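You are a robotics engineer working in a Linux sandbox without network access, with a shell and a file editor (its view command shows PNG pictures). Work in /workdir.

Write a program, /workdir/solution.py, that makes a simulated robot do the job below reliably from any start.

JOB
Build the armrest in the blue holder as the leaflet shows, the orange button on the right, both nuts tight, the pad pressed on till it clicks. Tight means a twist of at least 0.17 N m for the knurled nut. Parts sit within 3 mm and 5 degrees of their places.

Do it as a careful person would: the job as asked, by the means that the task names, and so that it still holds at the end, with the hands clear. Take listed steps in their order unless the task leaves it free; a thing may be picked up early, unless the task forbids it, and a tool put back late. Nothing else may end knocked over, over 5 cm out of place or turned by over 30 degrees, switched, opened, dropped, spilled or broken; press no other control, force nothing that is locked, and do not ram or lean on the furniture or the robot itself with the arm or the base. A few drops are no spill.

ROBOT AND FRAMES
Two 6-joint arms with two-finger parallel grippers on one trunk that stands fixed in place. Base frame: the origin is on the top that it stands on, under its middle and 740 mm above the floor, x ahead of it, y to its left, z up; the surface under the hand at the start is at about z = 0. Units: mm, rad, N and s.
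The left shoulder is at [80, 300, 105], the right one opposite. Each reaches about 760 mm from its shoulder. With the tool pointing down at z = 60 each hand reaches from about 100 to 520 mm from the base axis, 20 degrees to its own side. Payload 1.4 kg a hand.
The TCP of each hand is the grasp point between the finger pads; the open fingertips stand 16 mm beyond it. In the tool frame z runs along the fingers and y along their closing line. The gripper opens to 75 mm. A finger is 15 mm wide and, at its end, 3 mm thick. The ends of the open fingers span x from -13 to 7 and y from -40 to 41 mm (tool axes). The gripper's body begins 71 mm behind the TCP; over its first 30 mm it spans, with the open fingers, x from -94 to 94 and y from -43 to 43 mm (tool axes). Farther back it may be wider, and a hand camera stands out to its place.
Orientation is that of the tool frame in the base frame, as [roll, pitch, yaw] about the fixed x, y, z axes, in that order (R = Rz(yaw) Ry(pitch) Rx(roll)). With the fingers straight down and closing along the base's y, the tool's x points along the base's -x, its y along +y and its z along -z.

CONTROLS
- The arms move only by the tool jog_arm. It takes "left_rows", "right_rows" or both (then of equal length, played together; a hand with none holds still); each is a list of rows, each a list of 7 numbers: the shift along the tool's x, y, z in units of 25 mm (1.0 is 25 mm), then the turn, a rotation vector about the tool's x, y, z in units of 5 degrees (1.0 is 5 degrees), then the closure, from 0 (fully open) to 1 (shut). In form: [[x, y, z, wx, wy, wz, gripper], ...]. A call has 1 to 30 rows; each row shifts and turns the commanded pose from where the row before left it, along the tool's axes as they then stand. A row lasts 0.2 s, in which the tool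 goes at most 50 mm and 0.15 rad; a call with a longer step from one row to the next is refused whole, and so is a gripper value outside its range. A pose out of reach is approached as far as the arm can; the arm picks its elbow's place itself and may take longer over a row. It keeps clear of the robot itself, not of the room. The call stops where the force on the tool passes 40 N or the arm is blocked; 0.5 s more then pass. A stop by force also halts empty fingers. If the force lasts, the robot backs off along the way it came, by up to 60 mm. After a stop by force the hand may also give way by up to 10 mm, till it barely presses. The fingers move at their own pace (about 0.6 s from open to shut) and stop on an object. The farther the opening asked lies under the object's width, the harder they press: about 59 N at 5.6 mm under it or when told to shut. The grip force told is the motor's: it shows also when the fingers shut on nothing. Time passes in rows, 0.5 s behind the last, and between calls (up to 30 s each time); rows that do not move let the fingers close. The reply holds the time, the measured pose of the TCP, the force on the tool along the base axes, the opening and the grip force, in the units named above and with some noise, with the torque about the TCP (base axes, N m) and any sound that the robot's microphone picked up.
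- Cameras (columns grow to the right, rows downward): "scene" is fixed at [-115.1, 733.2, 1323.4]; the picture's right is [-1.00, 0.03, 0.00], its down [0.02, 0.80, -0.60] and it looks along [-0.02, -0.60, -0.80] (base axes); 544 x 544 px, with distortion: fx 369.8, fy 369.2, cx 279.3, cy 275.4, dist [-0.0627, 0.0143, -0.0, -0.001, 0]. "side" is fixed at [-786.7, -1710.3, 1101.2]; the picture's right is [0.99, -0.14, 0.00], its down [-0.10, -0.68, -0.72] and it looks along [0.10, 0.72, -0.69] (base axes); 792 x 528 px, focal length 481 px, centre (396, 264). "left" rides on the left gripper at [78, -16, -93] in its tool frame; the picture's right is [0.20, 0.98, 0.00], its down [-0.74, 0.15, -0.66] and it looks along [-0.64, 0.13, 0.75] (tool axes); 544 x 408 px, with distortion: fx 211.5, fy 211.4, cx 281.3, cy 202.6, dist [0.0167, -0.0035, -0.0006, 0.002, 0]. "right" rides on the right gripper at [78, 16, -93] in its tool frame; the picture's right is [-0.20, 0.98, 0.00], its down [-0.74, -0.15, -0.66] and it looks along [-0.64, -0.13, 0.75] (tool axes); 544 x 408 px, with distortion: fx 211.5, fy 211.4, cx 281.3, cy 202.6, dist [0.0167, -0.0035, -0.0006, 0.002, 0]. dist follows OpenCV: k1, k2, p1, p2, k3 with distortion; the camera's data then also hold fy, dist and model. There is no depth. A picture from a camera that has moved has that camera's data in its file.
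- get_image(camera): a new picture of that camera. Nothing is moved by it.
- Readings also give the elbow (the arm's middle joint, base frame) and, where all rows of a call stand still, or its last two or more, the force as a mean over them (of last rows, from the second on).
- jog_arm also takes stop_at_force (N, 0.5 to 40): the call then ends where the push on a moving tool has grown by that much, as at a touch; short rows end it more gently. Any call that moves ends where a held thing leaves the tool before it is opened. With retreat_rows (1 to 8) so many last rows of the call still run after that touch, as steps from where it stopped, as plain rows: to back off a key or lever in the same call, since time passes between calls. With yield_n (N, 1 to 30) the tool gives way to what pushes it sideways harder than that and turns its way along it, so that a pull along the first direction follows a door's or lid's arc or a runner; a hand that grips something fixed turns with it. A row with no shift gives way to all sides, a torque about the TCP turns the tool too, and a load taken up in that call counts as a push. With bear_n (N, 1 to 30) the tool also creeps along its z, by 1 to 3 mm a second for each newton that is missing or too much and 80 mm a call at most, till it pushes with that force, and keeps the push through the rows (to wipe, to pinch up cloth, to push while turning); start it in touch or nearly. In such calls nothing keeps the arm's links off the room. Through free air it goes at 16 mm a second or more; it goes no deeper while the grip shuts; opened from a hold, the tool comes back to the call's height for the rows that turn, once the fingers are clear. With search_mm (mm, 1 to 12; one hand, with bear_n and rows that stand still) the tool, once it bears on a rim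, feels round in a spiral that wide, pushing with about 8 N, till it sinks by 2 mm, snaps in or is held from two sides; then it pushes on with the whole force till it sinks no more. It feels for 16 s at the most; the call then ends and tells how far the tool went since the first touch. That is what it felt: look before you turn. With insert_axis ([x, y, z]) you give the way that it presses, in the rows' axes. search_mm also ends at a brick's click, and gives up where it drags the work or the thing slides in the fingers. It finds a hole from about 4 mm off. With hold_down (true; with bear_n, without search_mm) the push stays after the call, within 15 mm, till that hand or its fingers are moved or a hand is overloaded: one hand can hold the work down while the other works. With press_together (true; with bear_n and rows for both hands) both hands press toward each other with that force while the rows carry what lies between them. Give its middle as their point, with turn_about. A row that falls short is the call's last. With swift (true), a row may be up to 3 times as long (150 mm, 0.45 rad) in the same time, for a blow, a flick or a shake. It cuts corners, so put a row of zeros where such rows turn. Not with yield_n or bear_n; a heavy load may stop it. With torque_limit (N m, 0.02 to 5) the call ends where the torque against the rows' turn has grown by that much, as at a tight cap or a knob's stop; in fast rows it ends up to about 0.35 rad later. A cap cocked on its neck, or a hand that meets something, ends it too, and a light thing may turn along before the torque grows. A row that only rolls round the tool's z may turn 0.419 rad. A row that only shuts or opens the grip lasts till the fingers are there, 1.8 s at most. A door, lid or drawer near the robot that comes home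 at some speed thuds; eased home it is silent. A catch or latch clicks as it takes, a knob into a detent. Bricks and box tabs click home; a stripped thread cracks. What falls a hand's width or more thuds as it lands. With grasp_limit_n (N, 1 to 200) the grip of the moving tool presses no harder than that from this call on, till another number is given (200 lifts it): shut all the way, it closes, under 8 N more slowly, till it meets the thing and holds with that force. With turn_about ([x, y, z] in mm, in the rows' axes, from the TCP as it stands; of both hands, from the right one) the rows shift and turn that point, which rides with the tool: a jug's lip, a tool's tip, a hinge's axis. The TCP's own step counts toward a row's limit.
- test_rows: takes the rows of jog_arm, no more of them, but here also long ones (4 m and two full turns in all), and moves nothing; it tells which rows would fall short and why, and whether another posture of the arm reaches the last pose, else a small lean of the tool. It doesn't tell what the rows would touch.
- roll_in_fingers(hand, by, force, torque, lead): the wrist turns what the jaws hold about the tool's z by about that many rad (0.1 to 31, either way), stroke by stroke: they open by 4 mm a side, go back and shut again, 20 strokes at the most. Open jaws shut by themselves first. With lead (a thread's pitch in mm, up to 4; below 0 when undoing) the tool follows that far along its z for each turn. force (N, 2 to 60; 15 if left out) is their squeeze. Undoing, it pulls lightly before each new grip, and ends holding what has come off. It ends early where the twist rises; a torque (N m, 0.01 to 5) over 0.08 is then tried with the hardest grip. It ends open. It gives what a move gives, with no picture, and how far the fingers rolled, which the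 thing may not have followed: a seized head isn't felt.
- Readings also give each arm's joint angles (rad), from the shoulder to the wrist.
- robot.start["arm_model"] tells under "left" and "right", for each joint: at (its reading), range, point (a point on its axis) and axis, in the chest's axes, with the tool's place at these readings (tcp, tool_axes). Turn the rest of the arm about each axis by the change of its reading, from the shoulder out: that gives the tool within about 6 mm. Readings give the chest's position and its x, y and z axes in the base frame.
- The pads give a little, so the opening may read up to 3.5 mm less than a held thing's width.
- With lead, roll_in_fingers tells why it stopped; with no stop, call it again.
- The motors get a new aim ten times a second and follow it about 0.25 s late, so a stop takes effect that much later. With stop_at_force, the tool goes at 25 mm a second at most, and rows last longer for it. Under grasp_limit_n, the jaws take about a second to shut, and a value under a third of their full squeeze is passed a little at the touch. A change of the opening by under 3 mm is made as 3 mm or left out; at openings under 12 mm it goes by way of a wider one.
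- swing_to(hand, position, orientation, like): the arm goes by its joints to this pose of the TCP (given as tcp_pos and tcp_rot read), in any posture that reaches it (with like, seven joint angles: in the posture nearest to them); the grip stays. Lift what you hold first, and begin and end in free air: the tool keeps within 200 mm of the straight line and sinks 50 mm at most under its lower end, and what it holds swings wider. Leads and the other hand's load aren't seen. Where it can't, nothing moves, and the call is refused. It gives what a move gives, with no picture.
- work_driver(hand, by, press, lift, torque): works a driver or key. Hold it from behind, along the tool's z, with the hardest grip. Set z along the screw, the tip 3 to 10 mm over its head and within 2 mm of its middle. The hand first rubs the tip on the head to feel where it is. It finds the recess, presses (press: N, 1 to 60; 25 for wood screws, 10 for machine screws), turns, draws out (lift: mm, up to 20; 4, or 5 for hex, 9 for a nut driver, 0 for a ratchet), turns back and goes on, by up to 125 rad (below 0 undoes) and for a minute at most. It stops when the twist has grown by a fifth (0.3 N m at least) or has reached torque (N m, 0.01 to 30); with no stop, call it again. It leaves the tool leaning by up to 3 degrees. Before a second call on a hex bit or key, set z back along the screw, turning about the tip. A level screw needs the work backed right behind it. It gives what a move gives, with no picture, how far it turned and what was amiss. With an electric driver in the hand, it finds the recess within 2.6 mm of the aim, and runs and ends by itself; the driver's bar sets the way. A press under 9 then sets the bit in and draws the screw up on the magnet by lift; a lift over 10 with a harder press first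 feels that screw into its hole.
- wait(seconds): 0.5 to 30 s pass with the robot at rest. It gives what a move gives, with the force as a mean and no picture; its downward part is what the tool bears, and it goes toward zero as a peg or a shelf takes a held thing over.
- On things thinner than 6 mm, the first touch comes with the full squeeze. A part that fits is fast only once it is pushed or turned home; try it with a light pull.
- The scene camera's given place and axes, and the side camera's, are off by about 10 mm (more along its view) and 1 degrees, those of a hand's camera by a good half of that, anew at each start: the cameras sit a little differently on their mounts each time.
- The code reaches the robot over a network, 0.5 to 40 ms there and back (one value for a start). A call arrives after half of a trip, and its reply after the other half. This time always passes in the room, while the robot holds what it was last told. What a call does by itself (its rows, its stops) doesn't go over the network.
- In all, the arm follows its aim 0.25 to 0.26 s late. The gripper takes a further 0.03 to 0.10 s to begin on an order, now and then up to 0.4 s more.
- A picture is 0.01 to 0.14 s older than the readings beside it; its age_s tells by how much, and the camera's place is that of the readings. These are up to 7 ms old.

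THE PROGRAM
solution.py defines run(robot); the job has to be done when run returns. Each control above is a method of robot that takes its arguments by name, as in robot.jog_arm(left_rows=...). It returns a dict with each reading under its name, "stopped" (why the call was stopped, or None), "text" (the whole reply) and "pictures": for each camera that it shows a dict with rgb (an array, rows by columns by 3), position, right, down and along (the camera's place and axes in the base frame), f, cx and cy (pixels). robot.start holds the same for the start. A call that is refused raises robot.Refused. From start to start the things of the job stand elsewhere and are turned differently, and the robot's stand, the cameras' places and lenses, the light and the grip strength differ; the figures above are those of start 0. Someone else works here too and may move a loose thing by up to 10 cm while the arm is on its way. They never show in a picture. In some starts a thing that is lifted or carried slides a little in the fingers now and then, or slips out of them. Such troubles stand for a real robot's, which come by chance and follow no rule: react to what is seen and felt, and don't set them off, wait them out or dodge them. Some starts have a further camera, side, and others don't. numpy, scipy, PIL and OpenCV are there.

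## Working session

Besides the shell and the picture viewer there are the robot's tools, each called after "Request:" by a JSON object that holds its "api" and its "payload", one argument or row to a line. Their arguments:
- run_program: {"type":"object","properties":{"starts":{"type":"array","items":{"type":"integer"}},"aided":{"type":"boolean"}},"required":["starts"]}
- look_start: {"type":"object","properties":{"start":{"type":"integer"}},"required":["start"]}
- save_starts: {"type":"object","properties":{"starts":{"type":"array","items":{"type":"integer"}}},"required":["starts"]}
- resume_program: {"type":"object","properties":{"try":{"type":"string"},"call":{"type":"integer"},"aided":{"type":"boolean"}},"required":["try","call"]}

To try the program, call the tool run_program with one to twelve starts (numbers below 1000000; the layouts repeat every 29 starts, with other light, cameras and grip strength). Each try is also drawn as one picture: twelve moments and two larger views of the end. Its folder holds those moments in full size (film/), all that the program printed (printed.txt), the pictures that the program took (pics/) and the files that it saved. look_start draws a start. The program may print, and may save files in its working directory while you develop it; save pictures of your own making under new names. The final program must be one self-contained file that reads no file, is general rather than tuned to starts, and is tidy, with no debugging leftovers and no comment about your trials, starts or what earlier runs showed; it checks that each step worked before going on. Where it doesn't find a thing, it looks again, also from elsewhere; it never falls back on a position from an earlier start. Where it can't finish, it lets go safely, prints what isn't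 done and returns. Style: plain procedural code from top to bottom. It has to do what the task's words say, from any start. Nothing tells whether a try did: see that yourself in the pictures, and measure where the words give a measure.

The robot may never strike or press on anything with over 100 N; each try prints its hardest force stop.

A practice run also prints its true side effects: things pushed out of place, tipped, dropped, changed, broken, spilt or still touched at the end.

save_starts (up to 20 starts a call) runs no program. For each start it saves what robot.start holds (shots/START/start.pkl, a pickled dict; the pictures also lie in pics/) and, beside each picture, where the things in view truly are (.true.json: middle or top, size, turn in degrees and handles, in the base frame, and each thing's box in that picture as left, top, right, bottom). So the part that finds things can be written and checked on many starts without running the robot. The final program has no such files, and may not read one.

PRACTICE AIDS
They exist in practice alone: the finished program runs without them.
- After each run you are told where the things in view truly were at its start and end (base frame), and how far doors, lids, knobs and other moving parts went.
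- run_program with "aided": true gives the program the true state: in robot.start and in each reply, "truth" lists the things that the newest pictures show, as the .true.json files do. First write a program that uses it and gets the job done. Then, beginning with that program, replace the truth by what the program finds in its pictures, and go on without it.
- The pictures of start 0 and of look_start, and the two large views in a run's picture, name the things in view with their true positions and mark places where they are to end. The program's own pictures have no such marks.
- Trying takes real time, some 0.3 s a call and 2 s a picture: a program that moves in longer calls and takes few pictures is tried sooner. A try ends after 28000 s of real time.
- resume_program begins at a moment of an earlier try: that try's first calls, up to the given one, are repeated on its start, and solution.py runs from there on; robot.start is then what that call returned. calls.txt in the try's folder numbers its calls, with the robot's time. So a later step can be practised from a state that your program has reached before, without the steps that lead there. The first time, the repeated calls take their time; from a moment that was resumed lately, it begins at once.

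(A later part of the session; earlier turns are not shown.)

```bash
cd /workdir; cat src/k_job.py src/j_nuts.py
```

```text
# ---------------------------------------------------------------- pressing a part home

FINGERTIP, PRESS_OPENING = np.array([5., 0., 15.6]), 8.


def press(thing, point, forces):
    """Presses down on a point of the thing with the fingertips, ever harder until it clicks; returns whether it did."""
    leans, yaws = (angles.ravel() * DEG for angles in np.meshgrid((25, 32, 40, 50, 60), np.arange(0, 360, 10)))
    R = pointing(yaws, leans)
    tools = frame(carry(thing.pose, point) - R @ FINGERTIP, R)
    costs = np.array([awkwardness(hand, tools, ((0, 4), (0, 16)), PRESS_OPENING, standing(thing)) + leans for hand in HANDS])
    if not np.isfinite(costs.min()):
        raise Trouble(f"no hand can press on the {thing.name}")
    side, best = np.unravel_index(costs.argmin(), costs.shape)
    hand, tool, clicks = HANDS[side], tools[best], state.clicks
    park(OTHER[hand])
    set_fingers(hand, PRESS_OPENING)
    travel(hand, solve_joints(hand, shifted(tool, UP * 15)))
    steer(hand, shifted(tool, UP * 3), GRIP_TOLERANCE)
    low, tip, pushing = motor_angles(hand, solve_joints(hand, shifted(tool, UP * -2))), carry(tool, FINGERTIP), 0
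    for force in (0, *forces):
        stopped = drive(hand, np.array([low] * 3), free=False, forces=np.linspace(-UP * pushing, -UP * force, 4)[1:], at=tip)
        pushing = 0 if stopped else force
        print("  press", force, state.reading[hand + "_ft_force"], gap(tool, state.arms[hand].pose)[:3], state.clicks - clicks)
        if stopped or state.clicks > clicks:
            break
    if pushing:
        drive(hand, np.array([low] * 4), free=False, forces=np.linspace(-UP * pushing, 0, 5)[1:], at=tip)
    glide(hand, gap(state.arms[hand].pose, shifted(tool, UP * 15)))
    return state.clicks > clicks


# ---------------------------------------------------------------- the job

def step(name, base, place, turned, entry, play, stop):
    """A part's seat on its base. The two meet entry mm above the seat, with that much play; the hand lets go at stop."""
    return SimpleNamespace(name=name, base=base, seat=frame(place, turn(2, turned * DEG)), entry=entry, play=play, stop=stop)


STEPS = {step.name: step for step in (
    step("bracket", "holder", (0, 0, 11.7), 0, entry=31, play=1.3, stop=0),
    step("sleeve", "bracket", (0, 0, 48), -90, entry=117, play=1., stop=28),
    step("column", "bracket", (0, 0, 88), -90, entry=77, play=1., stop=41),
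    step("button", "column", (BUTTON_X, 0, 79), 0, entry=22, play=1.5, stop=3),
    step("spring", "button", (0, 0, 30), 0, entry=7.2, play=1., stop=1),
    step("cover", "column", (0, 0, 99), 0, entry=36, play=.9, stop=0),
    step("first nut", "column", (STUD_X, 0, 130), 0, entry=5, play=.7, stop=0),
    step("second nut", "column", (-STUD_X, 0, 130), 0, entry=5, play=.7, stop=0),
    step("pad", "cover", (0, 0, 22.7), 0, entry=14.3, play=1., stop=1))}


def seat_of(name):
    """Where the part is to go."""
    step = STEPS[name]
    return (seat_of(step.base) if step.base in STEPS and step.base not in state.fitted else state.things[step.base].pose) @ step.seat


def approach_of(name):
    """Where the hand lets go of a part, and from how far above it comes."""
    step = STEPS[name]
    return shifted(seat_of(name), UP * step.stop), step.entry + 12 - step.stop


def scene_at(name):
    """The other things as they will stand when this part's turn comes."""
    due = [earlier for earlier in list(STEPS)[:list(STEPS).index(name)] if earlier not in state.fitted]
    return [new_thing(thing.name, seat_of(thing.name)) if thing.name in due else thing for thing in standing(state.things[name])]


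def take_up(name, aside):
    """Picks a loose part up; returns the hand if the grip suits the seat, or else sets the part down elsewhere."""
    thing = state.things[name]
    move = plan_move(thing, *approach_of(name), scene_at(name) if aside else [])
    print("move", name, move.hand, round(move.cost, 1), move.width, None if move.goal is None else move.goal[:3, 3], move.hold[2, :3])
    pick_up(thing, move)
    if move.goal is None:
        return move.hand
    return set_on_table(move.hand, move.goal)


def risk_of(thing, things):
    """The cost of the easiest grip on a loose part, where it stands or at its seat, whichever is worse."""
    choices, (goal, rise) = grips(thing.shape), approach_of(thing.name)
    return max(hold_costs(thing.shape, choices, thing.pose, things).min(), hold_costs(thing.shape, choices, goal, things, rise).min())


def in_the_way(name):
    """The name of a loose part that has to be moved first, since it hinders this one or would be shut in later."""
    thing = state.things[name]
    loose = [other for other in standing(thing) if other.name in STEPS and other.name not in state.fitted]
    path = shifted(seat_of(name), UP * np.linspace(0, STEPS[name].entry + 12, 4)[:, None])
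    hindered = risk_of(thing, standing(thing)) > RISKY
    for other in loose:
        choices = grips(other.shape)
        now, later = (hold_costs(other.shape, choices, other.pose, things).min() for things in (standing(other), scene_at(other.name)))
        if np.isfinite(now) and (room_to([other], carry(path, thing.shape.outline), 0., -np.inf).min() < 12 or later > now + RISKY
                                 or hindered and risk_of(thing, standing(thing, other)) < RISKY):
            return other.name
    return None


def pin_is_covered(shots):
    """Whether the button's pin looks much paler than its head, as it does with the spring round it."""
    button, redness = state.things["button"], []
    for points in (circle(0, 0, 34.5, 3), circle(0, 0, 27, 25)):
        views = [(shot, *project(shot, carry(button.pose, points))) for shot in shots]
        redness.append(np.median(np.concatenate([sample(colours_of(shot), pixels[None])[0, seen, 1] for shot, pixels, seen in views])))
    print("  pin", redness)
    return redness[0] < .6 * redness[1]


def is_seated(step, released):
    """Looks whether a part that was let go of in that pose has come to rest on its seat."""
    base, seats = state.things[step.base], spun(SHAPES[KINDS[step.name]], seat_of(step.name))
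    seat = inverse(base.pose) @ seats[(seats[:, :3, 0] @ released[:3, 0]).argmax()]
    thing = new_thing(step.name, base.pose @ seat)
    remember(thing)
    for hand in (None, *sorted(HANDS, key=lambda hand: norm(base.pose[:3, 3] - FOOT[hand]))):
        thing.pose = base.pose @ seat
        shots = look_over(hand, carry(thing.pose, thing.shape.outline), (120, 220), 3, thing) if hand else [take(h) for h in HANDS]
        for shot in shots:
            if support([shot], base)[0] < .6:
                align(shot, base)
        fit(shots, [thing, base], [(2, 2, 4, 1, 1, 1), ON_SEAT], drift=LOOSE_ARM)
        off, (shown, length) = gap(base.pose @ step.seat, thing.pose)[:3], support(shots, thing)
        print("  seated", step.name, off, np.array((shown, length)))
        if length > 3 * thing.shape.reach and norm(off) < 3 and (pin_is_covered(shots) if thing.shape.coiled else shown > .52):
            return True
    forget(thing, [thing.pose[:3, 3]])
    return False


def fit_part(step):
    """Puts a part on its seat; after a mishap it is put down or sought, and taken anew."""
    for _ in range(14):
        hand = None
        for name in list(state.missing):
            seek(name)
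        try:
            inspect(step.name)
            obstacle = in_the_way(step.name)
            if obstacle:
                inspect(obstacle)
            hand = take_up(obstacle or step.name, aside=bool(obstacle))
            if hand:
                thing = state.arms[hand].load
                checkpoint(step.name + "_held")
                guide_on(hand, step)
        except Trouble as trouble:
            print(f"Trying again: {trouble}.")
            empty_hands()
        if hand and norm((thing.pose - seat_of(step.name))[:2, 3]) < 25 and is_seated(step, thing.pose):
            return state.fitted.append(step.name)
    raise Trouble(f"the {step.name} could not be fitted")


def empty_hands():
    """Puts down whatever a hand holds."""
    for hand in HANDS * 4:
        try:
            if state.arms[hand].load:
                put_down(hand)
        except Trouble as trouble:
            print(f"Trying again: {trouble}.")
    if any(arm.load for arm in state.arms.values()):
        raise Trouble("a part cannot be put down")


def press_pad():
    for x in (0, 60, -60, 0):
        if press(state.things["pad"], (x, 0, 31), (12, 19, 25, 30, 35, 40)):
            return
    raise Trouble("the pad does not click")


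def run(robot):
    connect(robot)
    to_do = list(STEPS)
    try:
        survey()
        for step in STEPS.values():
            fit_part(step)
            if KINDS[step.name] == "nut":
                tighten(state.things[step.name])
            if step.name == "pad":
                press_pad()
            to_do.remove(step.name)
    except Trouble as trouble:
        print(f"Stopped because {trouble}. Not done: {', '.join(to_do)}.")
        empty_hands()
    for hand in HANDS:
        park(hand)


# ---------------------------------------------------------------- tightening a nut

PITCH, THREAD_LENGTH, NUT_OPENING = 1., 6., 34.
FIRM_TWIST = .27


def plan_strokes(nut):
    """The hand and the hold, and the headings between which it can turn the nut farthest in one stroke."""
    headings, best = -np.arange(72) * 5 * DEG, SimpleNamespace(sweep=30 * DEG, hand=None)
    lowest = carry(state.things["cover"].pose, (0, 0, 27))[2]
    for hand, lean in itertools.product(HANDS, (38, 45, 52, 60)):
        R = pointing(0, lean * DEG)
        hold = frame(9 * UP - R @ (-1, 0, 11.5), R)
        tools = frame(nut.pose[:3, 3] + UP * (lowest - nut.pose[2, 3]), turn(2, headings)) @ hold
        path = ((0, 0), (0, THREAD_LENGTH), (25, THREAD_LENGTH))
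        able = awkwardness(hand, tools, path, NUT_OPENING, standing(nut)) < RISKY
        runs = np.argmin([np.roll(able, -i) for i in range(60)], 0)
        sweep = (runs.max() - 1) * 5 * DEG
        if sweep > best.sweep + 3 * DEG:
            best = SimpleNamespace(hand=hand, hold=hold, first=headings[runs.argmax()], sweep=sweep)
    if best.hand is None:
        raise Trouble("no hand can turn the nut")
    return best


def stroke(plan, centre, first, last, sink=0.):
    """Turns the hand about the nut between two shares of its sweep; returns the twist that the motors feel."""
    shares = np.linspace(first, last, int(abs(last - first) * plan.sweep / .12) + 2)[1:]
    places = centre - sink * UP * np.linspace(0, 1, len(shares) + 1)[1:, None]
    q = solve_joints(plan.hand, frame(places, turn(2, plan.first - shares * plan.sweep)) @ plan.hold)
    if joint_margin(plan.hand, q).min() < 0 or drive(plan.hand, motor_angles(plan.hand, q), free=last < first):
        raise Trouble("the hand was stopped while turning the nut")
    return state.reading[plan.hand + "_ft_torque"][2]


def tighten(nut):
    """Runs the nut down its stud stroke by stroke until it resists firmly."""
    plan = plan_strokes(nut)
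    hand, arm = plan.hand, state.arms[plan.hand]
    start = frame(R=turn(2, plan.first)) @ plan.hold
    park(OTHER[hand])
    arm.closure = 1 - NUT_OPENING / FULL_OPENING
    travel(hand, solve_joints(hand, backed(shifted(start, nut.pose[:3, 3]), 25)))
    fit([take(hand)], [nut], [(1.5, 1.5, .7, .5, .5, .1)])
    centre, turns, twists, near_end = nut.pose[:3, 3], 0., [], False
    for _ in range(int(10 * 2 * np.pi / plan.sweep)):
        steer(hand, shifted(start, centre), GRIP_TOLERANCE * 1.2)
        if not 18.5 < set_fingers(hand, 0) < 24:
            back_off(hand, NUT_OPENING, 25)
            raise Trouble("the nut is not between the fingers")
        sink = PITCH * plan.sweep / (2 * np.pi) * (turns < THREAD_LENGTH / PITCH)
        shares = np.linspace(0, 1, 8 if near_end else 2)
        firm = False
        for first, last in zip(shares, shares[1:]):
            twists.append(stroke(plan, centre, first, last, sink + (turns < .7)))
            extra = twists[-1] - np.median(twists[:8])
            firm = near_end and extra > FIRM_TWIST
            if firm:
                break
        across = arm.pose[:3, 1] * (1, 1, 0)
        centre = centre - sink * UP + .5 * across * ((carry(arm.pose @ inverse(plan.hold), np.zeros(3)) - centre) @ across)
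        turns += last * plan.sweep / (2 * np.pi)
        near_end = extra > .09 or turns > THREAD_LENGTH / PITCH + .3
        print("  stroke", round(turns, 2), twists[-1], arm.opening, centre, state.robot.n)
        set_fingers(hand, NUT_OPENING)
        if firm:
            break
        stroke(plan, centre, 1, 0)
    back_off(hand, NUT_OPENING, 25)
    nut.pose = frame(centre)
    if not firm:
        raise Trouble("the nut does not get tight")
```

```bash
cd /workdir; cat src/a_geo.py src/b_shapes.py src/c_parts.py
```

```text
"""Builds the armrest in the blue holder, step by step as the leaflet shows.

The hand cameras calibrate the arms and find the parts by matching edge models.
Every part is then picked up, measured in the fingers and guided onto its seat.
Units are mm, rad, N and s; poses are 4 x 4 matrices in the base frame.
"""
import itertools
from types import SimpleNamespace

import cv2
import numpy as np
from scipy.sparse.csgraph import dijkstra
from scipy.spatial import ConvexHull
from scipy.spatial.transform import Rotation

DEG = np.pi / 180
UP = np.array([0., 0., 1.])
HANDS = ("left", "right")
OTHER = {"left": "right", "right": "left"}

state = SimpleNamespace(robot=None, reading=None, arms={}, things={}, missing={}, fitted=[], stopovers={}, clicks=0,
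                        rng=np.random.default_rng(0))


class Trouble(Exception):
    """A step did not go as planned."""


# ---------------------------------------------------------------- geometry

def turn(axis, angle):
    """Rotation matrices about the x (0), y (1) or z (2) axis."""
    angle = np.asarray(angle, float)
    i, j = (axis + 1) % 3, (axis + 2) % 3
    R = np.zeros(angle.shape + (3, 3))
    R[..., axis, axis] = 1
    R[..., i, i] = R[..., j, j] = np.cos(angle)
    R[..., j, i] = np.sin(angle)
    R[..., i, j] = -R[..., j, i]
    return R


def frame(p=(0, 0, 0), R=np.eye(3)):
    p = np.asarray(p, float)
    T = np.zeros(np.broadcast_shapes(p.shape[:-1], R.shape[:-2]) + (4, 4))
    T[..., :3, :3], T[..., :3, 3], T[..., 3, 3] = R, p, 1
    return T


def inverse(T):
    R = np.swapaxes(T[..., :3, :3], -1, -2)
    return frame(-(R @ T[..., :3, 3:])[..., 0], R)


def carry(T, points):
    return np.asarray(points, float) @ np.swapaxes(T[..., :3, :3], -1, -2) + (
        T[..., None, :3, 3] if T.ndim > 2 else T[:3, 3])


def shifted(T, by):
    return frame(T[..., :3, 3] + by, T[..., :3, :3])


def nudged(T, d):
    """T shifted by d[:3] and turned by d[3:] about its own origin, both along the base axes."""
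    return frame(T[:3, 3] + d[:3], Rotation.from_rotvec(d[3:]).as_matrix() @ T[:3, :3])


def gap(A, B):
    """The nudge that takes pose A to pose B."""
    return np.r_[B[:3, 3] - A[:3, 3], Rotation.from_matrix(B[:3, :3] @ A[:3, :3].T).as_rotvec()]


def unit(v):
    return v / np.maximum(np.linalg.norm(v, axis=-1, keepdims=True), 1e-9)


def norm(v):
    return np.linalg.norm(v, axis=-1)


def heading(T):
    return np.arctan2(T[1, 0], T[0, 0])


def pointing(yaw, lean, roll=0.):
    """Tool axes: fingers down, leaned towards the direction yaw, then rolled about themselves."""
    return turn(2, yaw) @ turn(1, np.pi - np.asarray(lean)) @ turn(2, roll)


# ---------------------------------------------------------------- arm kinematics

MIRROR = {"left": -1, "right": 1}
FOOT = {"left": np.array([60., 300., 105.]), "right": np.array([60., -300., 105.])}
UPPER_ARM, FOREARM, WRIST, TOOL = 264., np.array([-60., 0., 245.]), 74., np.array([44., 0., 166.35])
LOWEST = np.array([-2.4, -1.3, .35, -1.5, .3, -2.0])
HIGHEST = np.array([2.4, 2.0, 2.85, 1.5, 2.84, 2.0])
LINK_MASS = (0., 1.47, .98, .47, .4, .7)

# What the readings leave out: joint offsets, sag under load, gear slack, and the seats of the camera and the arm.
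OFFSET, SAG, SLACK, MOUNT, SEAT = (slice(i, i + 6) for i in range(0, 30, 6))
USUAL_ERRORS = np.r_[np.zeros(6), 0, .0009, .0005, .0085, .017, 0, -.0025, -.0008, -.0004, -.001, -.0014, -.0012, np.zeros(12)]
ERROR_SPREAD = np.r_[np.full(6, .04), 1e-5, .001, .002, .004, .005, 1e-5, np.full(6, .0006),
                     7, 5, 7, .007, .007, .007, 8, 5, 5, .015, .015, 1e-5]


def foot_of(hand, as_read):
    """Where the arm is mounted, as the robot's readings take it or as the cameras have found it."""
    return frame(FOOT[hand]) if as_read else nudged(frame(FOOT[hand]), state.arms[hand].errors[SEAT])


def linkage(hand, q, as_read=False):
    """A point on each joint's axis, the axes and the tool pose, for one or many sets of joint angles."""
    s, q, foot = MIRROR[hand], np.asarray(q, float), foot_of(hand, as_read)
    R = foot[:3, :3] @ turn(2, s * q[..., 0])
    swing_axis, pitch_axis, shoulder = s * R[..., 2], R[..., 1], foot[:3, 3] + 20 * R[..., 0]
    R = R @ turn(1, q[..., 1])
    elbow = shoulder + UPPER_ARM * R[..., 2]
    R = R @ turn(1, q[..., 2])
    wrist = elbow + R @ FOREARM
    R = R @ turn(1, q[..., 3])
    centre, swivel_axis = wrist + WRIST * R[..., 2], s * R[..., 0]
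    R = R @ turn(0, s * (q[..., 4] - np.pi / 2)) @ turn(2, s * q[..., 5])
    points = np.stack([foot[:3, 3] + 0 * shoulder, shoulder, elbow, wrist, centre, centre], -2)
    axes = np.stack([swing_axis, pitch_axis, pitch_axis, pitch_axis, swivel_axis, s * R[..., 2]], -2)
    return points, axes, frame(centre + R @ TOOL, R)


def solve_joints(hand, T, as_read=False):
    """Joint angles for one or many tool poses; NaN where the arm is too short."""
    T = inverse(foot_of(hand, as_read)) @ T
    s, R = MIRROR[hand], T[..., :3, :3]
    w = T[..., :3, 3] - R @ TOOL
    swing = np.arctan2(w[..., 1], w[..., 0])
    M = turn(2, -swing) @ R
    pitch = (np.arctan2(M[..., 0, 2], M[..., 2, 2]) + 1) % (2 * np.pi) - 1
    r, z = norm(w[..., :2]) - 20 - WRIST * np.sin(pitch), w[..., 2] - WRIST * np.cos(pitch)
    length = norm(FOREARM)
    cosine = (r * r + z * z - UPPER_ARM ** 2 - length ** 2) / (2 * UPPER_ARM * length)
    bend = np.arccos(np.where(abs(cosine) <= 1, cosine, np.nan))
    shoulder = np.arctan2(r, z) - np.arctan2(length * np.sin(bend), UPPER_ARM + length * np.cos(bend))
    elbow = bend - np.arctan2(FOREARM[0], FOREARM[2])
    return np.stack([s * swing, shoulder, elbow, pitch - shoulder - elbow,
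                     np.pi / 2 - s * np.arcsin(np.clip(M[..., 1, 2], -1, 1)),
                     s * np.arctan2(M[..., 1, 0], M[..., 1, 1])], -1)


def jacobian(hand, q, point):
    """How a point on the tool shifts and turns with each joint (6 x 6)."""
    points, axes, _ = linkage(hand, q)
    return np.c_[np.cross(axes, point - points), axes].T


def load_torque(hand, q, burden):
    """The torque (N m) on each joint from a burden: a mass (kg) times its place [x, y, z, 1] in the tool frame."""
    points, axes, T = linkage(hand, q)
    return (np.cross((T @ burden)[..., None, :3] - burden[3] * points, -9.81e-3 * UP) * axes).sum(-1)


def own_weight(hand, q, burden):
    """The torque (N m) that the weight of the arm and of its burden puts on each joint."""
    points, axes, T = linkage(hand, q)
    middles = (points + np.roll(points, -1, -2)) / 2
    middles[..., 5, :] = points[..., 5, :] + 80 * T[..., :3, 2]
    mass = np.array(LINK_MASS)[:, None]
    beyond = np.flip(np.cumsum(np.flip(mass * middles, -2), -2), -2) - np.cumsum(mass[::-1], 0)[::-1] * points
    return (np.cross(beyond, -9.81e-3 * UP) * axes).sum(-1) + load_torque(hand, q, burden)


# ---------------------------------------------------------------- shapes

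def block(x, y, z):
    """Corners of a box; a single number stands for a width that is centred on zero."""
    spans = [(-s / 2, s / 2) if np.isscalar(s) else s for s in (x, y, z)]
    return np.array(list(itertools.product(*spans)), float)


def circle(x, y, z, diameter, sides=20):
    a = np.arange(sides) * 2 * np.pi / sides
    return np.c_[x + diameter / 2 * np.cos(a), y + diameter / 2 * np.sin(a), z + 0 * a]


def peg(x, y, *levels):
    """Corners of an upright round piece, given as (height, diameter) levels."""
    return np.vstack([circle(x, y, z, diameter) for z, diameter in levels])


def oblong(x, y, z):
    return block(x, y, (z, z))[[0, 4, 6, 2]]


def rounded(x, y, z, radius):
    """Corners of a box from height zero to z whose edges are all rounded."""
    a, b = (angles.ravel() for angles in np.meshgrid(*[np.arange(4) * np.pi / 6] * 2))
    bulge = np.unique(np.c_[np.cos(a) * np.cos(b), np.cos(a) * np.sin(b), np.sin(a)].round(6), axis=0)
    return np.vstack([corner + np.sign(corner) * (bulge - 1) * radius for corner in block(x, y, z)]) + UP * z / 2


def tube(x, y, z, radius):
    """Corners of a box from height zero to z whose upright edges are rounded."""
    corners = rounded(x, y, z, radius)
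    return np.c_[corners[:, :2], np.where(corners[:, 2] > z / 2, z, 0)][abs(abs(corners[:, 2] - z / 2) - z / 2 + radius) < .01]


def bevelled(x, y, z, bevel):
    """Corners of a box whose top edges are cut off."""
    return np.vstack([block(x, y, (z[0], z[1] - bevel)), oblong(np.add(x, (bevel, -bevel)), np.add(y, (bevel, -bevel)), z[1])])


def facets(corners):
    """The planes of a convex piece and its edges, each with the normals of the faces on both sides."""
    hull = ConvexHull(corners)
    edges = []
    for i, (triangle, neighbours) in enumerate(zip(hull.simplices, hull.neighbors)):
        for k, j in enumerate(neighbours):
            if i < j and hull.equations[i, :3] @ hull.equations[j, :3] < .999:
                edges.append((*corners[np.delete(triangle, k)], hull.equations[i, :3], hull.equations[j, :3]))
    return np.unique(hull.equations.round(4), axis=0), edges


def depth(pieces, points):
    """How far the points lie outside the nearest convex piece (below zero: inside)."""
    return np.min([(points @ planes[:, :3].T + planes[:, 3]).max(-1) for planes in pieces], 0)


def shape(*pieces, rims=(), spacing=5., edges_above=-np.inf, tilts=(), leans=(), centre=None, coiled=False, shiny=False, deck=0., **traits):
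    """A solid of convex pieces, with points along its edges and along the rims of its holes."""
    solids, edges = zip(*map(facets, pieces))
    edges = sum(edges, [])
    for rim, side in rims:
        edges += [(a, b, side, side) for a, b in zip(rim, np.roll(rim, 1, 0))]
    rows = []
    for a, b, n1, n2 in edges:
        count = max(1, round(norm(b - a) / spacing))
        rows += [(a + (b - a) * (i + .5) / count, unit(b - a), n1, n2, np.full(3, norm(b - a) / count))
                 for i in range(count)]
    at, along, n1, n2, length = np.array(rows).transpose(1, 0, 2)
    on_rim = (n1 == n2).all(1)
    angles = (np.arange(8)[:, None, None] + .5) * np.pi / 4
    buried = (depth(solids, at + .4 * (np.cos(angles) * n1 + np.sin(angles) * np.cross(along, n1))) < 0).sum(0)
    sharp = on_rim | ((n1 * n2).sum(1) < .82)
    keep = (on_rim | np.where(sharp, (buried != 4) & (buried < 8), buried <= 4)) & (at[:, 2] > edges_above)
    corners = np.vstack(pieces)
    middle = (corners.min(0) + corners.max(0)) / 2
    outline = np.vstack([corners, at[keep]])
    outline = outline[np.unique((outline / 12).round(), axis=0, return_index=True)[1]]
    rests = [turn(axis, angle * DEG) for axis, angle in [(0, 0), *tilts, *leans]]
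    rests = [frame(-np.r_[(R @ middle)[:2], (corners @ R[2]).min()], R) for R in rests]
    return SimpleNamespace(pieces=solids, rests=rests[:1 + len(tilts)], leans=rests[1 + len(tilts):], centre=middle if centre is None else np.array(centre, float),
                            corners=corners, middle=middle, reach=norm(corners - middle).max(), outline=outline,
                           at=at[keep], along=along[keep], n1=n1[keep], n2=n2[keep], sharp=sharp[keep] & (not coiled), coiled=coiled, shiny=shiny, deck=deck,
                           length=length[keep, 0], on_rim=on_rim[keep], **traits)


# ---------------------------------------------------------------- the things on the table

def site(point, axis, width, bite, dislike=0.):
    """A place to grip: the fingers close along that axis, and the point lies bite mm beyond the TCP."""
    return SimpleNamespace(point=np.array(point, float), axis=axis, width=width, bite=bite, dislike=dislike)


STUD_X, BUTTON_X, HEAD_TOP, STUD_TOP = 75., 47., 101., 135.
ROUND = 24
SHAPES = {
    "holder": shape(block((-26.5, 134), 95, (0, 11.7)), bevelled((-20, -4), (-41, 41), (11.7, 42), 2),
                    *[bevelled((-4, 30), y, (11.7, 42), 2) for y in ((25.7, 41), (-41, -25.7))],
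                    *[peg(x, 0, (11.7, 7.8), (23.3, 7.8), (26, 4.4)) for x in (60, 100)],
                    *[block((43, 66.5), y, (0, 7.8)) for y in ((47.5, 70), (-70, -47.5))],
                    *[peg(55.5, y, (7.8, 10), (10, 10)) for y in (59, -59)], spins=1, deck=11.7),
    "bracket": shape(block((3, 120), 50, (0, 6)), block(6, 50, (0, 48)),
                     np.vstack([block(6, 40, (48, 163)), oblong(2.5, 36.5, 165)]),
                     rims=[(circle(x, 0, 6, 9.5), UP) for x in (60, 100)], spins=1, mass=.55, shiny=True, centre=(28, 0, 44), tilts=[(0, 90), (0, -90), (1, -90)],
                     sites=[site((0, 0, z), 0, 6, 2) for z in (75, 110, 145)] + [site((0, 0, z), 1, 40, 6) for z in (75, 110, 145)]
                     + [site((x, 0, 3), 2, 6, 2) for x in (40, 80)] + [site((0, 0, 30), 1, 50, 6), site((35, 0, 4), 1, 50, 12, 5)]),
    "sleeve": shape(rounded(54, 24, 40, 2), spacing=4, spins=2, mass=.04, tilts=[(0, 90), (1, 90)],
                    rims=[(oblong(40.7, 6.6, z), side * UP) for z, side in ((40, 1), (0, -1))],
                    sites=[site((x, 0, 22), 1, 24, 5) for x in (-10, 0, 10)] + [site((0, 0, 22), 0, 54, 8, .3)]),
    "column": shape(tube(56, 26, 95, 3), block(176, 40, (95, HEAD_TOP)),
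                    *[peg(x, 0, (HEAD_TOP, 13.8), (121, 13.8)) for x in (STUD_X, -STUD_X)],
                    *[peg(x, 0, (121, 5.5), (133.7, 5.5), (STUD_TOP, 4)) for x in (STUD_X, -STUD_X)],
                    rims=[(circle(BUTTON_X, 0, z, 21.3), side * UP) for z, side in ((HEAD_TOP, 1), (95, -1))],
                    spins=1, mass=.15, centre=(0, 0, 65), tilts=[(0, 85.7), (0, -85.7)],
                    sites=[site((x, 0, 98), 1, 40, 3, .3) for x in (0, -25, 25, -55, 55)] + [site((0, 0, z), axis, width, bite)
                           for z in (45, 65) for axis, width, bite in ((1, 26, 4), (0, 56, 7))]),
    "button": shape(peg(0, 0, (0, 14), (2.8, 20), (22, 20)), peg(0, 0, (22, 28), (30, 28)),
                    peg(0, 0, (30, 6), (35.3, 6), (37.2, 3.8)), spacing=3, spins=ROUND, mass=.015,
                    tilts=[(0, 78.5), (0, 162)],
                    sites=[site((0, 0, 27), 1, 28, 11)]),
    "spring": shape(peg(0, 0, (0, 10.8), (11.5, 10.8)), spacing=1.5, spins=ROUND, mass=.002, coiled=True, tilts=[(0, 90)],
                    sites=[site((0, 0, 8.5), 1, 10.8, 12.5)]),
    "cover": shape(block(183, 47, (0, 26)), rims=[(circle(x, 0, 26, 7.6), UP) for x in (STUD_X, -STUD_X)],
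                   spins=2, mass=.06, tilts=[(0, 90)], sites=[site((x, 0, 15), 1, 47, 6) for x in (0, -30, 30, -60, 60)]),
    "nut": shape(peg(0, 0, (0, 21.8), (11, 21.8)), spacing=3, spins=ROUND, mass=.02, tilts=[(0, 90)], leans=[(0, 36)],
                 rims=[(circle(0, 0, z, 6.5), side * UP) for z, side in ((11, 1), (0, -1))],
                 sites=[site((0, 0, 7.5), 1, 21.8, 11.5), site((0, 0, 9), 1, 21.8, 12.5, 4)]),
    "pad": shape(rounded(215, 58, 31, 4.7), spins=2, mass=.1, tilts=[(0, 90)], sites=[site((x, 0, 17), 1, 58, 6) for x in (0, -35, 35, -70, 70)]),
    "stand": shape(block(120, 70, (0, 11.7)), block(38.5, 5, (11.7, 31)), spins=2, deck=11.7),
    "board": shape(block(210, 50, (0, 8)), spins=2, deck=8.),
    "leaflet": shape(np.vstack([block((-96, 96), 420, (0, 4)), oblong((57, 61), 420, 258)]), spacing=10, spins=1),
    "wall": shape(block((0, 50), 3000, (0, 900)), spacing=500),
}
KINDS = {name: name.split()[-1] for name in ("leaflet", "holder", "pad", "column", "cover", "button", "sleeve", "board", "stand",
                                             "bracket", "first nut", "second nut", "spring")}

# Brightness, redness and yellowness against the table's, as logarithms, and how much each of them varies.
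COLOURS = {
    "table": ((-.05, 0, 0), (.2, .017, .03)),
    "holder": ((-.52, -.29, -.44), (.35, .06, .08)),
    "bracket": ((.16, -.095, -.175), (.45, .028, .048)),
    "sleeve": ((.1, -.072, -.108), (.4, .027, .045)),
    "column": ((-.97, -.085, -.175), (.3, .045, .075)),
    "button": ((-.35, .32, .47), (.45, .09, .17)),
    "spring": ((0, -.08, -.15), (.35, .03, .055)),
    "cover": ((-.05, -.124, -.245), (.28, .02, .035)),
    "nut": ((-.42, .1, .56), (.4, .05, .18)),
    "pad": ((-.84, -.11, -.22), (.28, .03, .045)),
    "stand": ((-.05, .052, .14), (.24, .02, .042)),
    "board": ((.1, .035, .106), (.2, .018, .042)),
}
```

```bash
cd /workdir; cat src/d_arm.py src/h_steer.py
```

```text
# ---------------------------------------------------------------- the robot's own body

FULL_OPENING = 75.
FINGER_LEVELS = ((15.6, (-6.7, 5), (0, 2.9)), (-11.6, (-30.4, 5.4), (.9, 7.4)), (-38, (-54.6, 5.5), (2.6, 18.3)),
                 (-54, (-92, 6), (3, 26)))
FINGER = [np.vstack([oblong(x, y, z) for z, x, y in pair]) for pair in zip(FINGER_LEVELS, FINGER_LEVELS[1:])]
FINGERS = {side: shape(*[piece * (1, side, 1) for piece in FINGER], spacing=3, edges_above=-34) for side in (1, -1)}
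FINGER_BALLS = np.array([(x, thick / 2, z, thick / 2) for z, back, thick in (
    (14.2, -8, 3), (9, -12.5, 4), (2, -18.5, 5.2), (-7, -26.5, 6.8), (-18, -36, 10), (-30, -47, 15), (-43, -68, 21))
    for x in np.linspace(back + thick / 2, 5.4 - thick / 2, 3 + (z < 0))])
BODY_BALLS = np.array([(x, y, -72, 18) for x in (-80, -57, -33, -10) for y in (-32, -11, 11, 32)]
                      + [(-44, 0, z, 38) for z in (-110, -140, -170)]
                      + [(x, 0, -122 + x / 6, 14) for x in (0, 22, 44, 66)], float)
# Spheres round the links: the joint before, the distances along the link and towards its back, and the radius.
UPPER_ARM_RADIUS = 50.
LINK_BALLS = np.array([(3, 37, 0, 40), (3, 74, 0, 38), (3, 74, 42, 36), (3, 74, 68, 38), (3, 35, 38, 32)]
                      + [(2, 252 - 40 * i, 9.8 * i, 40) for i in range(6)] + [(2, 20, 35, 46)]
                      + [(1, 44 * i, 0, UPPER_ARM_RADIUS) for i in range(1, 7)])
SURE_RADIUS, LOW_THINGS = 385., 16.
PARKED = np.array([-.9, -.4, 1.3, 1.2, 1.57, 0.])
FIXTURES = [np.array([[*FOOT[hand][:2], z, 62] for z in (0, 50, 100)]) for hand in HANDS] + [
    np.array([[0, 0, z, 60 if z == 0 else 32] for z in range(0, 900, 40)], float)]
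FOOT_PLATES = [SimpleNamespace(shape=shape(block(84, 210, (0, 22))), pose=frame(FOOT[hand] * (1, 1, 0)), hand=None) for hand in HANDS]


def hand_balls(hand, opening):
    """Spheres (x, y, z, radius in tool axes) that stand for the gripper and its camera."""
    finger = FINGER_BALLS + (0, opening / 2, 0, 0)
    return np.vstack([finger, finger * (1, -1, 1, 1), BODY_BALLS, (86, 18 * MIRROR[hand], -104, 22)])


def arm_balls(hand, q, opening):
    """Centres and radii of the spheres that stand for a whole arm, for one or many sets of joint angles."""
    points, axes, T = linkage(hand, q)
    balls = hand_balls(hand, opening)
    starts = points[..., LINK_BALLS[:, 0].astype(int), :]
    along = unit(points[..., LINK_BALLS[:, 0].astype(int) + 1, :] - starts)
    links = starts + LINK_BALLS[:, 1:2] * along + LINK_BALLS[:, 2:3] * np.cross(along, axes[..., 1:2, :])
    return np.concatenate([carry(T, balls[:, :3]), links], -2), np.r_[balls[:, 3], LINK_BALLS[:, 3]]


def room_to(things, centres, radii, table=0.):
    """The distance of each sphere from the nearest of the things and from a table at that height."""
    room = centres[..., 2] - radii - table
    radii = np.broadcast_to(radii, room.shape)
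    for thing in things:
        local = carry(inverse(thing.pose), centres)
        near = norm(local - thing.shape.middle) < thing.shape.reach + radii + 40
        if near.any():
            room[near] = np.minimum(room[near], depth(thing.shape.pieces, local[near]) - radii[near])
    return room


def room_between(centres, radii, balls):
    """The least distance between each set of spheres and some fixed spheres."""
    squares = (centres ** 2).sum(-1)[..., None] - 2 * centres @ balls[:, :3].T + (balls[:, :3] ** 2).sum(-1)
    return (np.sqrt(np.maximum(squares, 0)) - balls[:, 3] - radii[:, None]).min((-1, -2))


def standing(*but):
    """The things that have been found and that no hand holds."""
    return [thing for thing in state.things.values() if thing.hand is None and not any(thing is b for b in but)]


def robot_room(hand, centres, radii, other_q=None):
    """The distance of an arm's spheres from the mast, the arms' feet and the other arm."""
    other = state.arms[OTHER[hand]]
    balls = np.column_stack(arm_balls(other.hand, other.q if other_q is None else other_q, other.opening))
    return np.min([room_between(centres, radii, FIXTURES[2]),
                   room_between(centres, radii + 25, FIXTURES[HANDS.index(other.hand)]),
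                   room_between(centres[..., :-13, :], radii[:-13] + 10, FIXTURES[HANDS.index(hand)]),
                   room_between(centres[..., 1::3, :], radii[1::3] + 25, balls[1::3])], 0)


def room_to_unseen(hand, centres, radii):
    """The distance of an arm's spheres from wherever the things that have not been found might stand."""
    height = max([SHAPES[KINDS[name]].corners[:, 2].max() for name in state.missing if name != "leaflet"], default=0)
    room = (centres[..., 2] - radii - height)[..., radii < UPPER_ARM_RADIUS].min(-1)
    if "leaflet" in state.missing:
        room = np.minimum(room, SURE_RADIUS - (norm((centres - FOOT[hand])[..., :2]) + radii).max(-1))
    return room


def travel_room(hand, q):
    """The free room round the arm, and round what it holds, at each set of joint angles."""
    arm = state.arms[hand]
    centres, radii = arm_balls(hand, q, arm.opening)
    others = standing()
    room = np.min([room_to(others, centres, radii, LOW_THINGS).min(-1), robot_room(hand, centres, radii),
                   room_to_unseen(hand, centres, radii)], 0)
    if arm.load:
        outline = carry(linkage(hand, q)[2] @ arm.load.pose, arm.load.shape.outline)
        other = state.arms[OTHER[hand]]
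        balls = np.vstack(FIXTURES + [np.column_stack(arm_balls(other.hand, other.q, other.opening))[1::2]])
        room = np.min([room, room_to(others, outline, 0.).min(-1),
                       room_between(outline, np.full(outline.shape[-2], 5.), balls)], 0)
    return room


# ---------------------------------------------------------------- calibration model

GEAR_PLAY = np.array([.0028, .001, .0012, .0012, .0016, .0012])


def true_angles(hand, motors, way, burden):
    """Where the links are when the motors read so and last went that way."""
    errors = state.arms[hand].errors
    return motors + errors[OFFSET] + errors[SAG] * own_weight(hand, motors, burden) + errors[SLACK] * way


def motor_angles(hand, q, way=0.):
    motors = q - state.arms[hand].errors[OFFSET]
    return motors + q - true_angles(hand, motors, way, state.arms[hand].burden)


def joint_margin(hand, q):
    """How far the motors stay from their limits (below zero: out of reach)."""
    motors = q - state.arms[hand].errors[OFFSET]
    return np.nan_to_num(np.minimum(motors - LOWEST, HIGHEST - motors).min(-1), nan=-1)


def note(reading):
    """Takes over a reply's readings."""
    state.reading = reading
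    for hand, arm in state.arms.items():
        read = frame(reading[hand + "_tcp_pos"], Rotation.from_euler("xyz", reading[hand + "_tcp_rot"]).as_matrix())
        motors = solve_joints(hand, read, as_read=True)
        arm.way = np.clip(arm.way + (motors - arm.motors) / GEAR_PLAY, -1, 1)
        arm.motors, arm.read, arm.opening = motors, read, reading[hand + "_width"]
        arm.q = true_angles(hand, motors, arm.way, arm.burden)
        arm.pose = linkage(hand, arm.q)[2]
    return reading


def connect(robot):
    state.robot, state.things, state.missing, state.fitted = robot, {}, dict.fromkeys(KINDS), []
    for hand in HANDS:
        state.arms[hand] = SimpleNamespace(hand=hand, errors=USUAL_ERRORS.copy(), motors=np.zeros(6), way=np.zeros(6),
                                           closure=0., load=None, grip=0., burden=np.zeros(4), stance=None,
                                           lag=USUAL_LAG.copy(), lag_doubt=np.diag(LAG_SPREAD ** 2))
    note(robot.start)
    for arm in state.arms.values():
        arm.command, arm.way = arm.read, np.zeros(6)
        picture = robot.start["pictures"][arm.hand]
        arm.mount, arm.size = inverse(arm.read) @ camera_place(picture), picture["rgb"].shape
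        arm.lens = np.array([[picture["f"], 0, picture["cx"]], [0, picture.get("fy", picture["f"]), picture["cy"]], [0, 0, 1]])
        arm.dist = np.array(picture.get("dist", np.zeros(5)), float)


# ---------------------------------------------------------------- moving

# A soft joint rests away from its command by its friction, a bias and its give under the hand's weight and the load.
STIFFNESS = np.array([80., 80., 80., 10., 10., 10.])
LANDING_SPREAD = np.array([.0025, .004, .004, .0025, .0022, .0025])
USUAL_LAG = np.r_[.008, .012, .016, .016, .014, .012, np.zeros(6), .17, 1]
LAG_SPREAD = np.r_[np.full(6, .004), np.full(6, .004), .08, .4]
HAND_WEIGHT = np.array([0., 0., -40., 1.])


def lag_terms(hand, motors, ways):
    """What each of the arm's lag figures adds to the command, for the motors to get there going those ways."""
    sags = [-load_torque(hand, motors, burden) / STIFFNESS for burden in (HAND_WEIGHT, state.arms[hand].burden)]
    return np.concatenate([np.eye(6) * ways[..., None], np.eye(6) + 0 * ways[..., None], np.stack(sags, -1)], -1)


def learn_lag(hand, command, ways, moved):
    """Updates the lag figures from where the joints that were to move have come to rest."""
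    arm, used = state.arms[hand], ways != 0
    terms = lag_terms(hand, arm.motors, ways)[used]
    seen = (command - arm.motors + .003 * ways * (moved * ways < .001))[used]
    fading = .04 * (np.arange(len(arm.lag)) < 12)
    lag = arm.lag + fading * (USUAL_LAG - arm.lag)
    doubt = arm.lag_doubt + np.diag(fading * LAG_SPREAD ** 2)
    spread = terms @ doubt @ terms.T + np.diag((1.3 * LANDING_SPREAD[used]) ** 2)
    gain, most = doubt @ terms.T @ np.linalg.inv(spread), 2.5 * np.sqrt(np.diag(spread))
    arm.lag, arm.lag_doubt = lag + gain @ (seen - terms @ lag).clip(-most, most), doubt - gain @ terms @ doubt


def spaced(hand, start, waypoints, pace):
    """Motor angles, one set for each row, along straight lines in joint space through the waypoints."""
    path = []
    for last, goal in zip([start, *waypoints], waypoints):
        poses = linkage(hand, np.linspace(last, goal, 9), as_read=True)[2]
        steps = np.array([gap(a, b) for a, b in zip(poses, poses[1:])])
        count = int(8 * max(norm(steps[:, :3]).max() / 48, norm(steps[:, 3:]).max() / .145) / pace) + 1
        path += list(np.linspace(last, goal, count + 1)[1:])


def rows_for(hand, commands):
    """Rows that lead the commanded pose through the motor angles."""
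    arm, rows = state.arms[hand], []
    path = spaced(hand, solve_joints(hand, arm.command, as_read=True), commands, 1.)
    for T in linkage(hand, path, as_read=True)[2]:
        step = inverse(arm.command) @ T
        shift, spin = step[:3, 3].round(1), Rotation.from_matrix(step[:3, :3]).as_rotvec().round(4)
        arm.command = arm.command @ frame(shift, Rotation.from_rotvec(spin).as_matrix())
        rows.append([*shift / 25, *spin / (5 * DEG), arm.closure])
    return rows


def command_anew(hand):
    """Sets the commanded pose afresh, to hold the arm where it is, after rows that were not carried out."""
    arm = state.arms[hand]
    motors = (arm.motors + lag_terms(hand, arm.motors, np.zeros(6)) @ arm.lag).clip(LOWEST, HIGHEST)
    for T in (linkage(hand, motors, as_read=True)[2], arm.read):
        arm.command = T
        try:
            return note(state.robot.swing_to(hand=hand, position=list(T[:3, 3]), like=list(np.insert(motors, 2, 0)),
                                             orientation=list(Rotation.from_matrix(T[:3, :3]).as_euler("xyz"))))
        except state.robot.Refused:
            continue
    return None


def play(hand, rows, **options):
    """Sends the rows; returns why they were cut short, if they were."""
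    for first in range(0, len(rows), 30):
        reply = note(state.robot.jog_arm(**{hand + "_rows": rows[first:first + 30]}, **options))
        state.clicks += "snap" in reply["text"].partition("heard:")[2]
        if reply["stopped"] or "out of reach" in reply["text"]:
            command_anew(hand)
            return reply["stopped"] or "out of reach"
    return None


def still(hand, count):
    return [[0.] * 6 + [state.arms[hand].closure]] * count


def drive(hand, path, free=True, forces=np.zeros(3), at=np.zeros(3), **options):
    """Leads the motors along a path, each command ahead by the joint's lag; in free air that lag is learnt.

    With forces, one for each pose on the path, the arm also pushes that way at that point.
    """
    arm = state.arms[hand]
    trail = np.vstack([arm.motors, path])
    ways = np.sign(np.diff(trail, axis=0).round(4))
    pushing = forces @ jacobian(hand, arm.q, at)[:3] / 1000 / STIFFNESS
    commands = path + pushing + lag_terms(hand, path, ways) @ arm.lag
    taking_up_friction = commands[0] - path[0] + arm.motors
    commands = np.vstack([taking_up_friction, commands]).clip(LOWEST - .03, HIGHEST + .03)
    stopped = play(hand, rows_for(hand, commands) + still(hand, 1), **options)
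    if free and not stopped:
        learn_lag(hand, commands[-1], ways[-1] * (ways[-1] == ways[-2:][0]), (arm.motors - trail[-3:][0]))
    return stopped


def leg_is_free(hand, a, b, wanted):
    """Whether the straight line in joint space keeps the wanted room, or at least what its ends have."""
    count = int(abs(b - a).max() / .03) + 3
    room = travel_room(hand, np.linspace(a, b, count))
    away = np.linspace(0, abs(b - a).max(), count) * 40
    return (room >= np.minimum(wanted, np.minimum(room[0] - 1 + away, room[-1] - 1 + away[::-1]))).all()


def route(hand, goal, wanted=22.):
    """Waypoints in joint space from the arm's place to the goal, clear of everything that is known."""
    start = state.arms[hand].q
    if leg_is_free(hand, start, goal, wanted):
        return [goal]
    ends = linkage(hand, np.array([start, goal]))[2]
    raised = [solve_joints(hand, shifted(T, UP * rise - back * T[:3, 2])) for T in ends
              for rise, back in ((40, 0), (90, 0), (160, 0), (0, 50), (50, 50), (120, 50))]
    near = np.repeat([start, goal], 20, 0) + state.rng.normal(size=(40, 6)) * (.12, .15, .15, .2, .25, .3) - (0, .1, .1, 0, 0, 0)
    tilted = [q - (0, back, 0, up, 0, 0) for q in (start, goal) for back, up in ((.15, 0), (.35, .1), (.6, .2))]
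    spread = state.rng.normal(size=(160, 6)) * (.4, .35, .35, .35, .35, .5) - (0, .35, .1, .1, 0, 0)
    between = start + (goal - start) * state.rng.random((160, 1)) + spread * np.linspace(.3, 1.5, 160)[:, None]
    nodes = np.vstack([raised, tilted, near, between])
    nodes = nodes[joint_margin(hand, nodes) > .02]
    nodes = np.vstack([start, goal, nodes[travel_room(hand, nodes) > wanted][:90]])
    lengths = norm((nodes[:, None] - nodes) * (1.5, 1.5, 1.2, .8, .8, .5)) + .1
    checked = set()
    for _ in range(400):
        costs, before = dijkstra(lengths, indices=0, return_predecessors=True)
        if not np.isfinite(costs[1]):
            break
        path = [1]
        while path[0]:
            path.insert(0, before[path[0]])
        for i, j in zip(path, path[1:]):
            if (i, j) not in checked and not leg_is_free(hand, nodes[i], nodes[j], wanted):
                lengths[i, j] = lengths[j, i] = np.inf
                break
            checked.add((i, j))
        else:
            return list(nodes[path[1:]])
    if wanted > 10:
        return route(hand, goal, wanted / 2)
    raise Trouble(f"no free way for the {hand} arm")


def travel(hand, q):
    """Moves the arm through free air to these joint angles."""
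    arm = state.arms[hand]
    waypoints = [motor_angles(hand, waypoint) for waypoint in route(hand, q)]
    if drive(hand, spaced(hand, arm.motors, waypoints, .55 if arm.load else .85)):
        raise Trouble(f"the {hand} arm was stopped on its way")


# ---------------------------------------------------------------- fine moves

JOINT_SETS = np.array(list(itertools.product((0., 1.), repeat=6)))[1:]


def glide(hand, by, about_point=None, step=9., **options):
    """Shifts and turns the tool by a nudge about a point, on a straight line."""
    arm = state.arms[hand]
    pivot = frame(arm.pose[:3, 3] if about_point is None else about_point)
    count = int(max(norm(by[:3]) / step, norm(by[3:]) / .09)) + 1
    poses = [nudged(pivot, by * (i + 1) / count) @ inverse(pivot) @ arm.pose for i in range(count)]
    q = solve_joints(hand, np.array(poses))
    if joint_margin(hand, q).min() < .02:
        raise Trouble(f"the {hand} arm cannot reach that far")
    return drive(hand, motor_angles(hand, q, arm.way), **options)


def trim(hand, by, point, tolerance, **options):
    """Makes a small nudge with those joints alone that get nearest to it, since each one lands a little off."""
    arm = state.arms[hand]
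    J, wanted = jacobian(hand, arm.q, point) / tolerance[:, None], by / tolerance
    chosen = J * JOINT_SETS[:, None]
    across = chosen.transpose(0, 2, 1)
    moves = np.linalg.solve(across @ chosen + np.eye(6) * 150, (across @ wanted)[..., None])[..., 0]
    costs = ((wanted - moves @ J.T) ** 2).sum(1) + JOINT_SETS @ ((J * LANDING_SPREAD) ** 2).sum(0)
    move = moves[costs.argmin()]
    slack = (np.sign(move) - arm.way) * abs(np.sign(move)) * arm.errors[SLACK]
    return drive(hand, np.linspace(arm.motors, arm.motors + move - slack, int(min(norm(by[:3]) / 3, 3)) + 2)[1:], **options)


def coax(hand, point, force, shake):
    """Bears down at a point of the held thing while a sideways force, growing to shake, circles round."""
    arm, share = state.arms[hand], np.linspace(0, 1, 18 if shake else 4)[1:]
    q = solve_joints(hand, shifted(arm.pose, -UP * 3 * share[:, None]))
    sideways = shake * share * (share < 1) * np.exp(5j * np.pi * share)
    forces = np.c_[sideways.real, sideways.imag, -force * np.minimum(np.arange(1, len(share) + 1) / 3, 1)]
    return drive(hand, motor_angles(hand, q, arm.way), free=False, forces=forces, at=point)


def steer(hand, goal, tolerance, tries=4):
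    """Brings the tool to a pose close by, to within the tolerance (mm, rad) as far as the readings tell."""
    arm = state.arms[hand]
    for _ in range(tries):
        error = gap(arm.pose, goal)
        if (abs(error) < tolerance).all():
            return
        if glide(hand, error) if norm(error[:3]) > 7 else trim(hand, error, arm.pose[:3, 3], tolerance):
            raise Trouble(f"the {hand} hand met something")


def set_fingers(hand, opening, **options):
    """Opens or shuts the fingers; returns the width between them."""
    arm = state.arms[hand]
    arm.closure = float(np.clip(1 - opening / FULL_OPENING, 0, 1))
    play(hand, still(hand, 1), **options)
    return arm.opening


def park(hand):
    """Takes the arm out of the way."""
    if abs(state.arms[hand].q - PARKED).max() > .15:
        travel(hand, PARKED)
```

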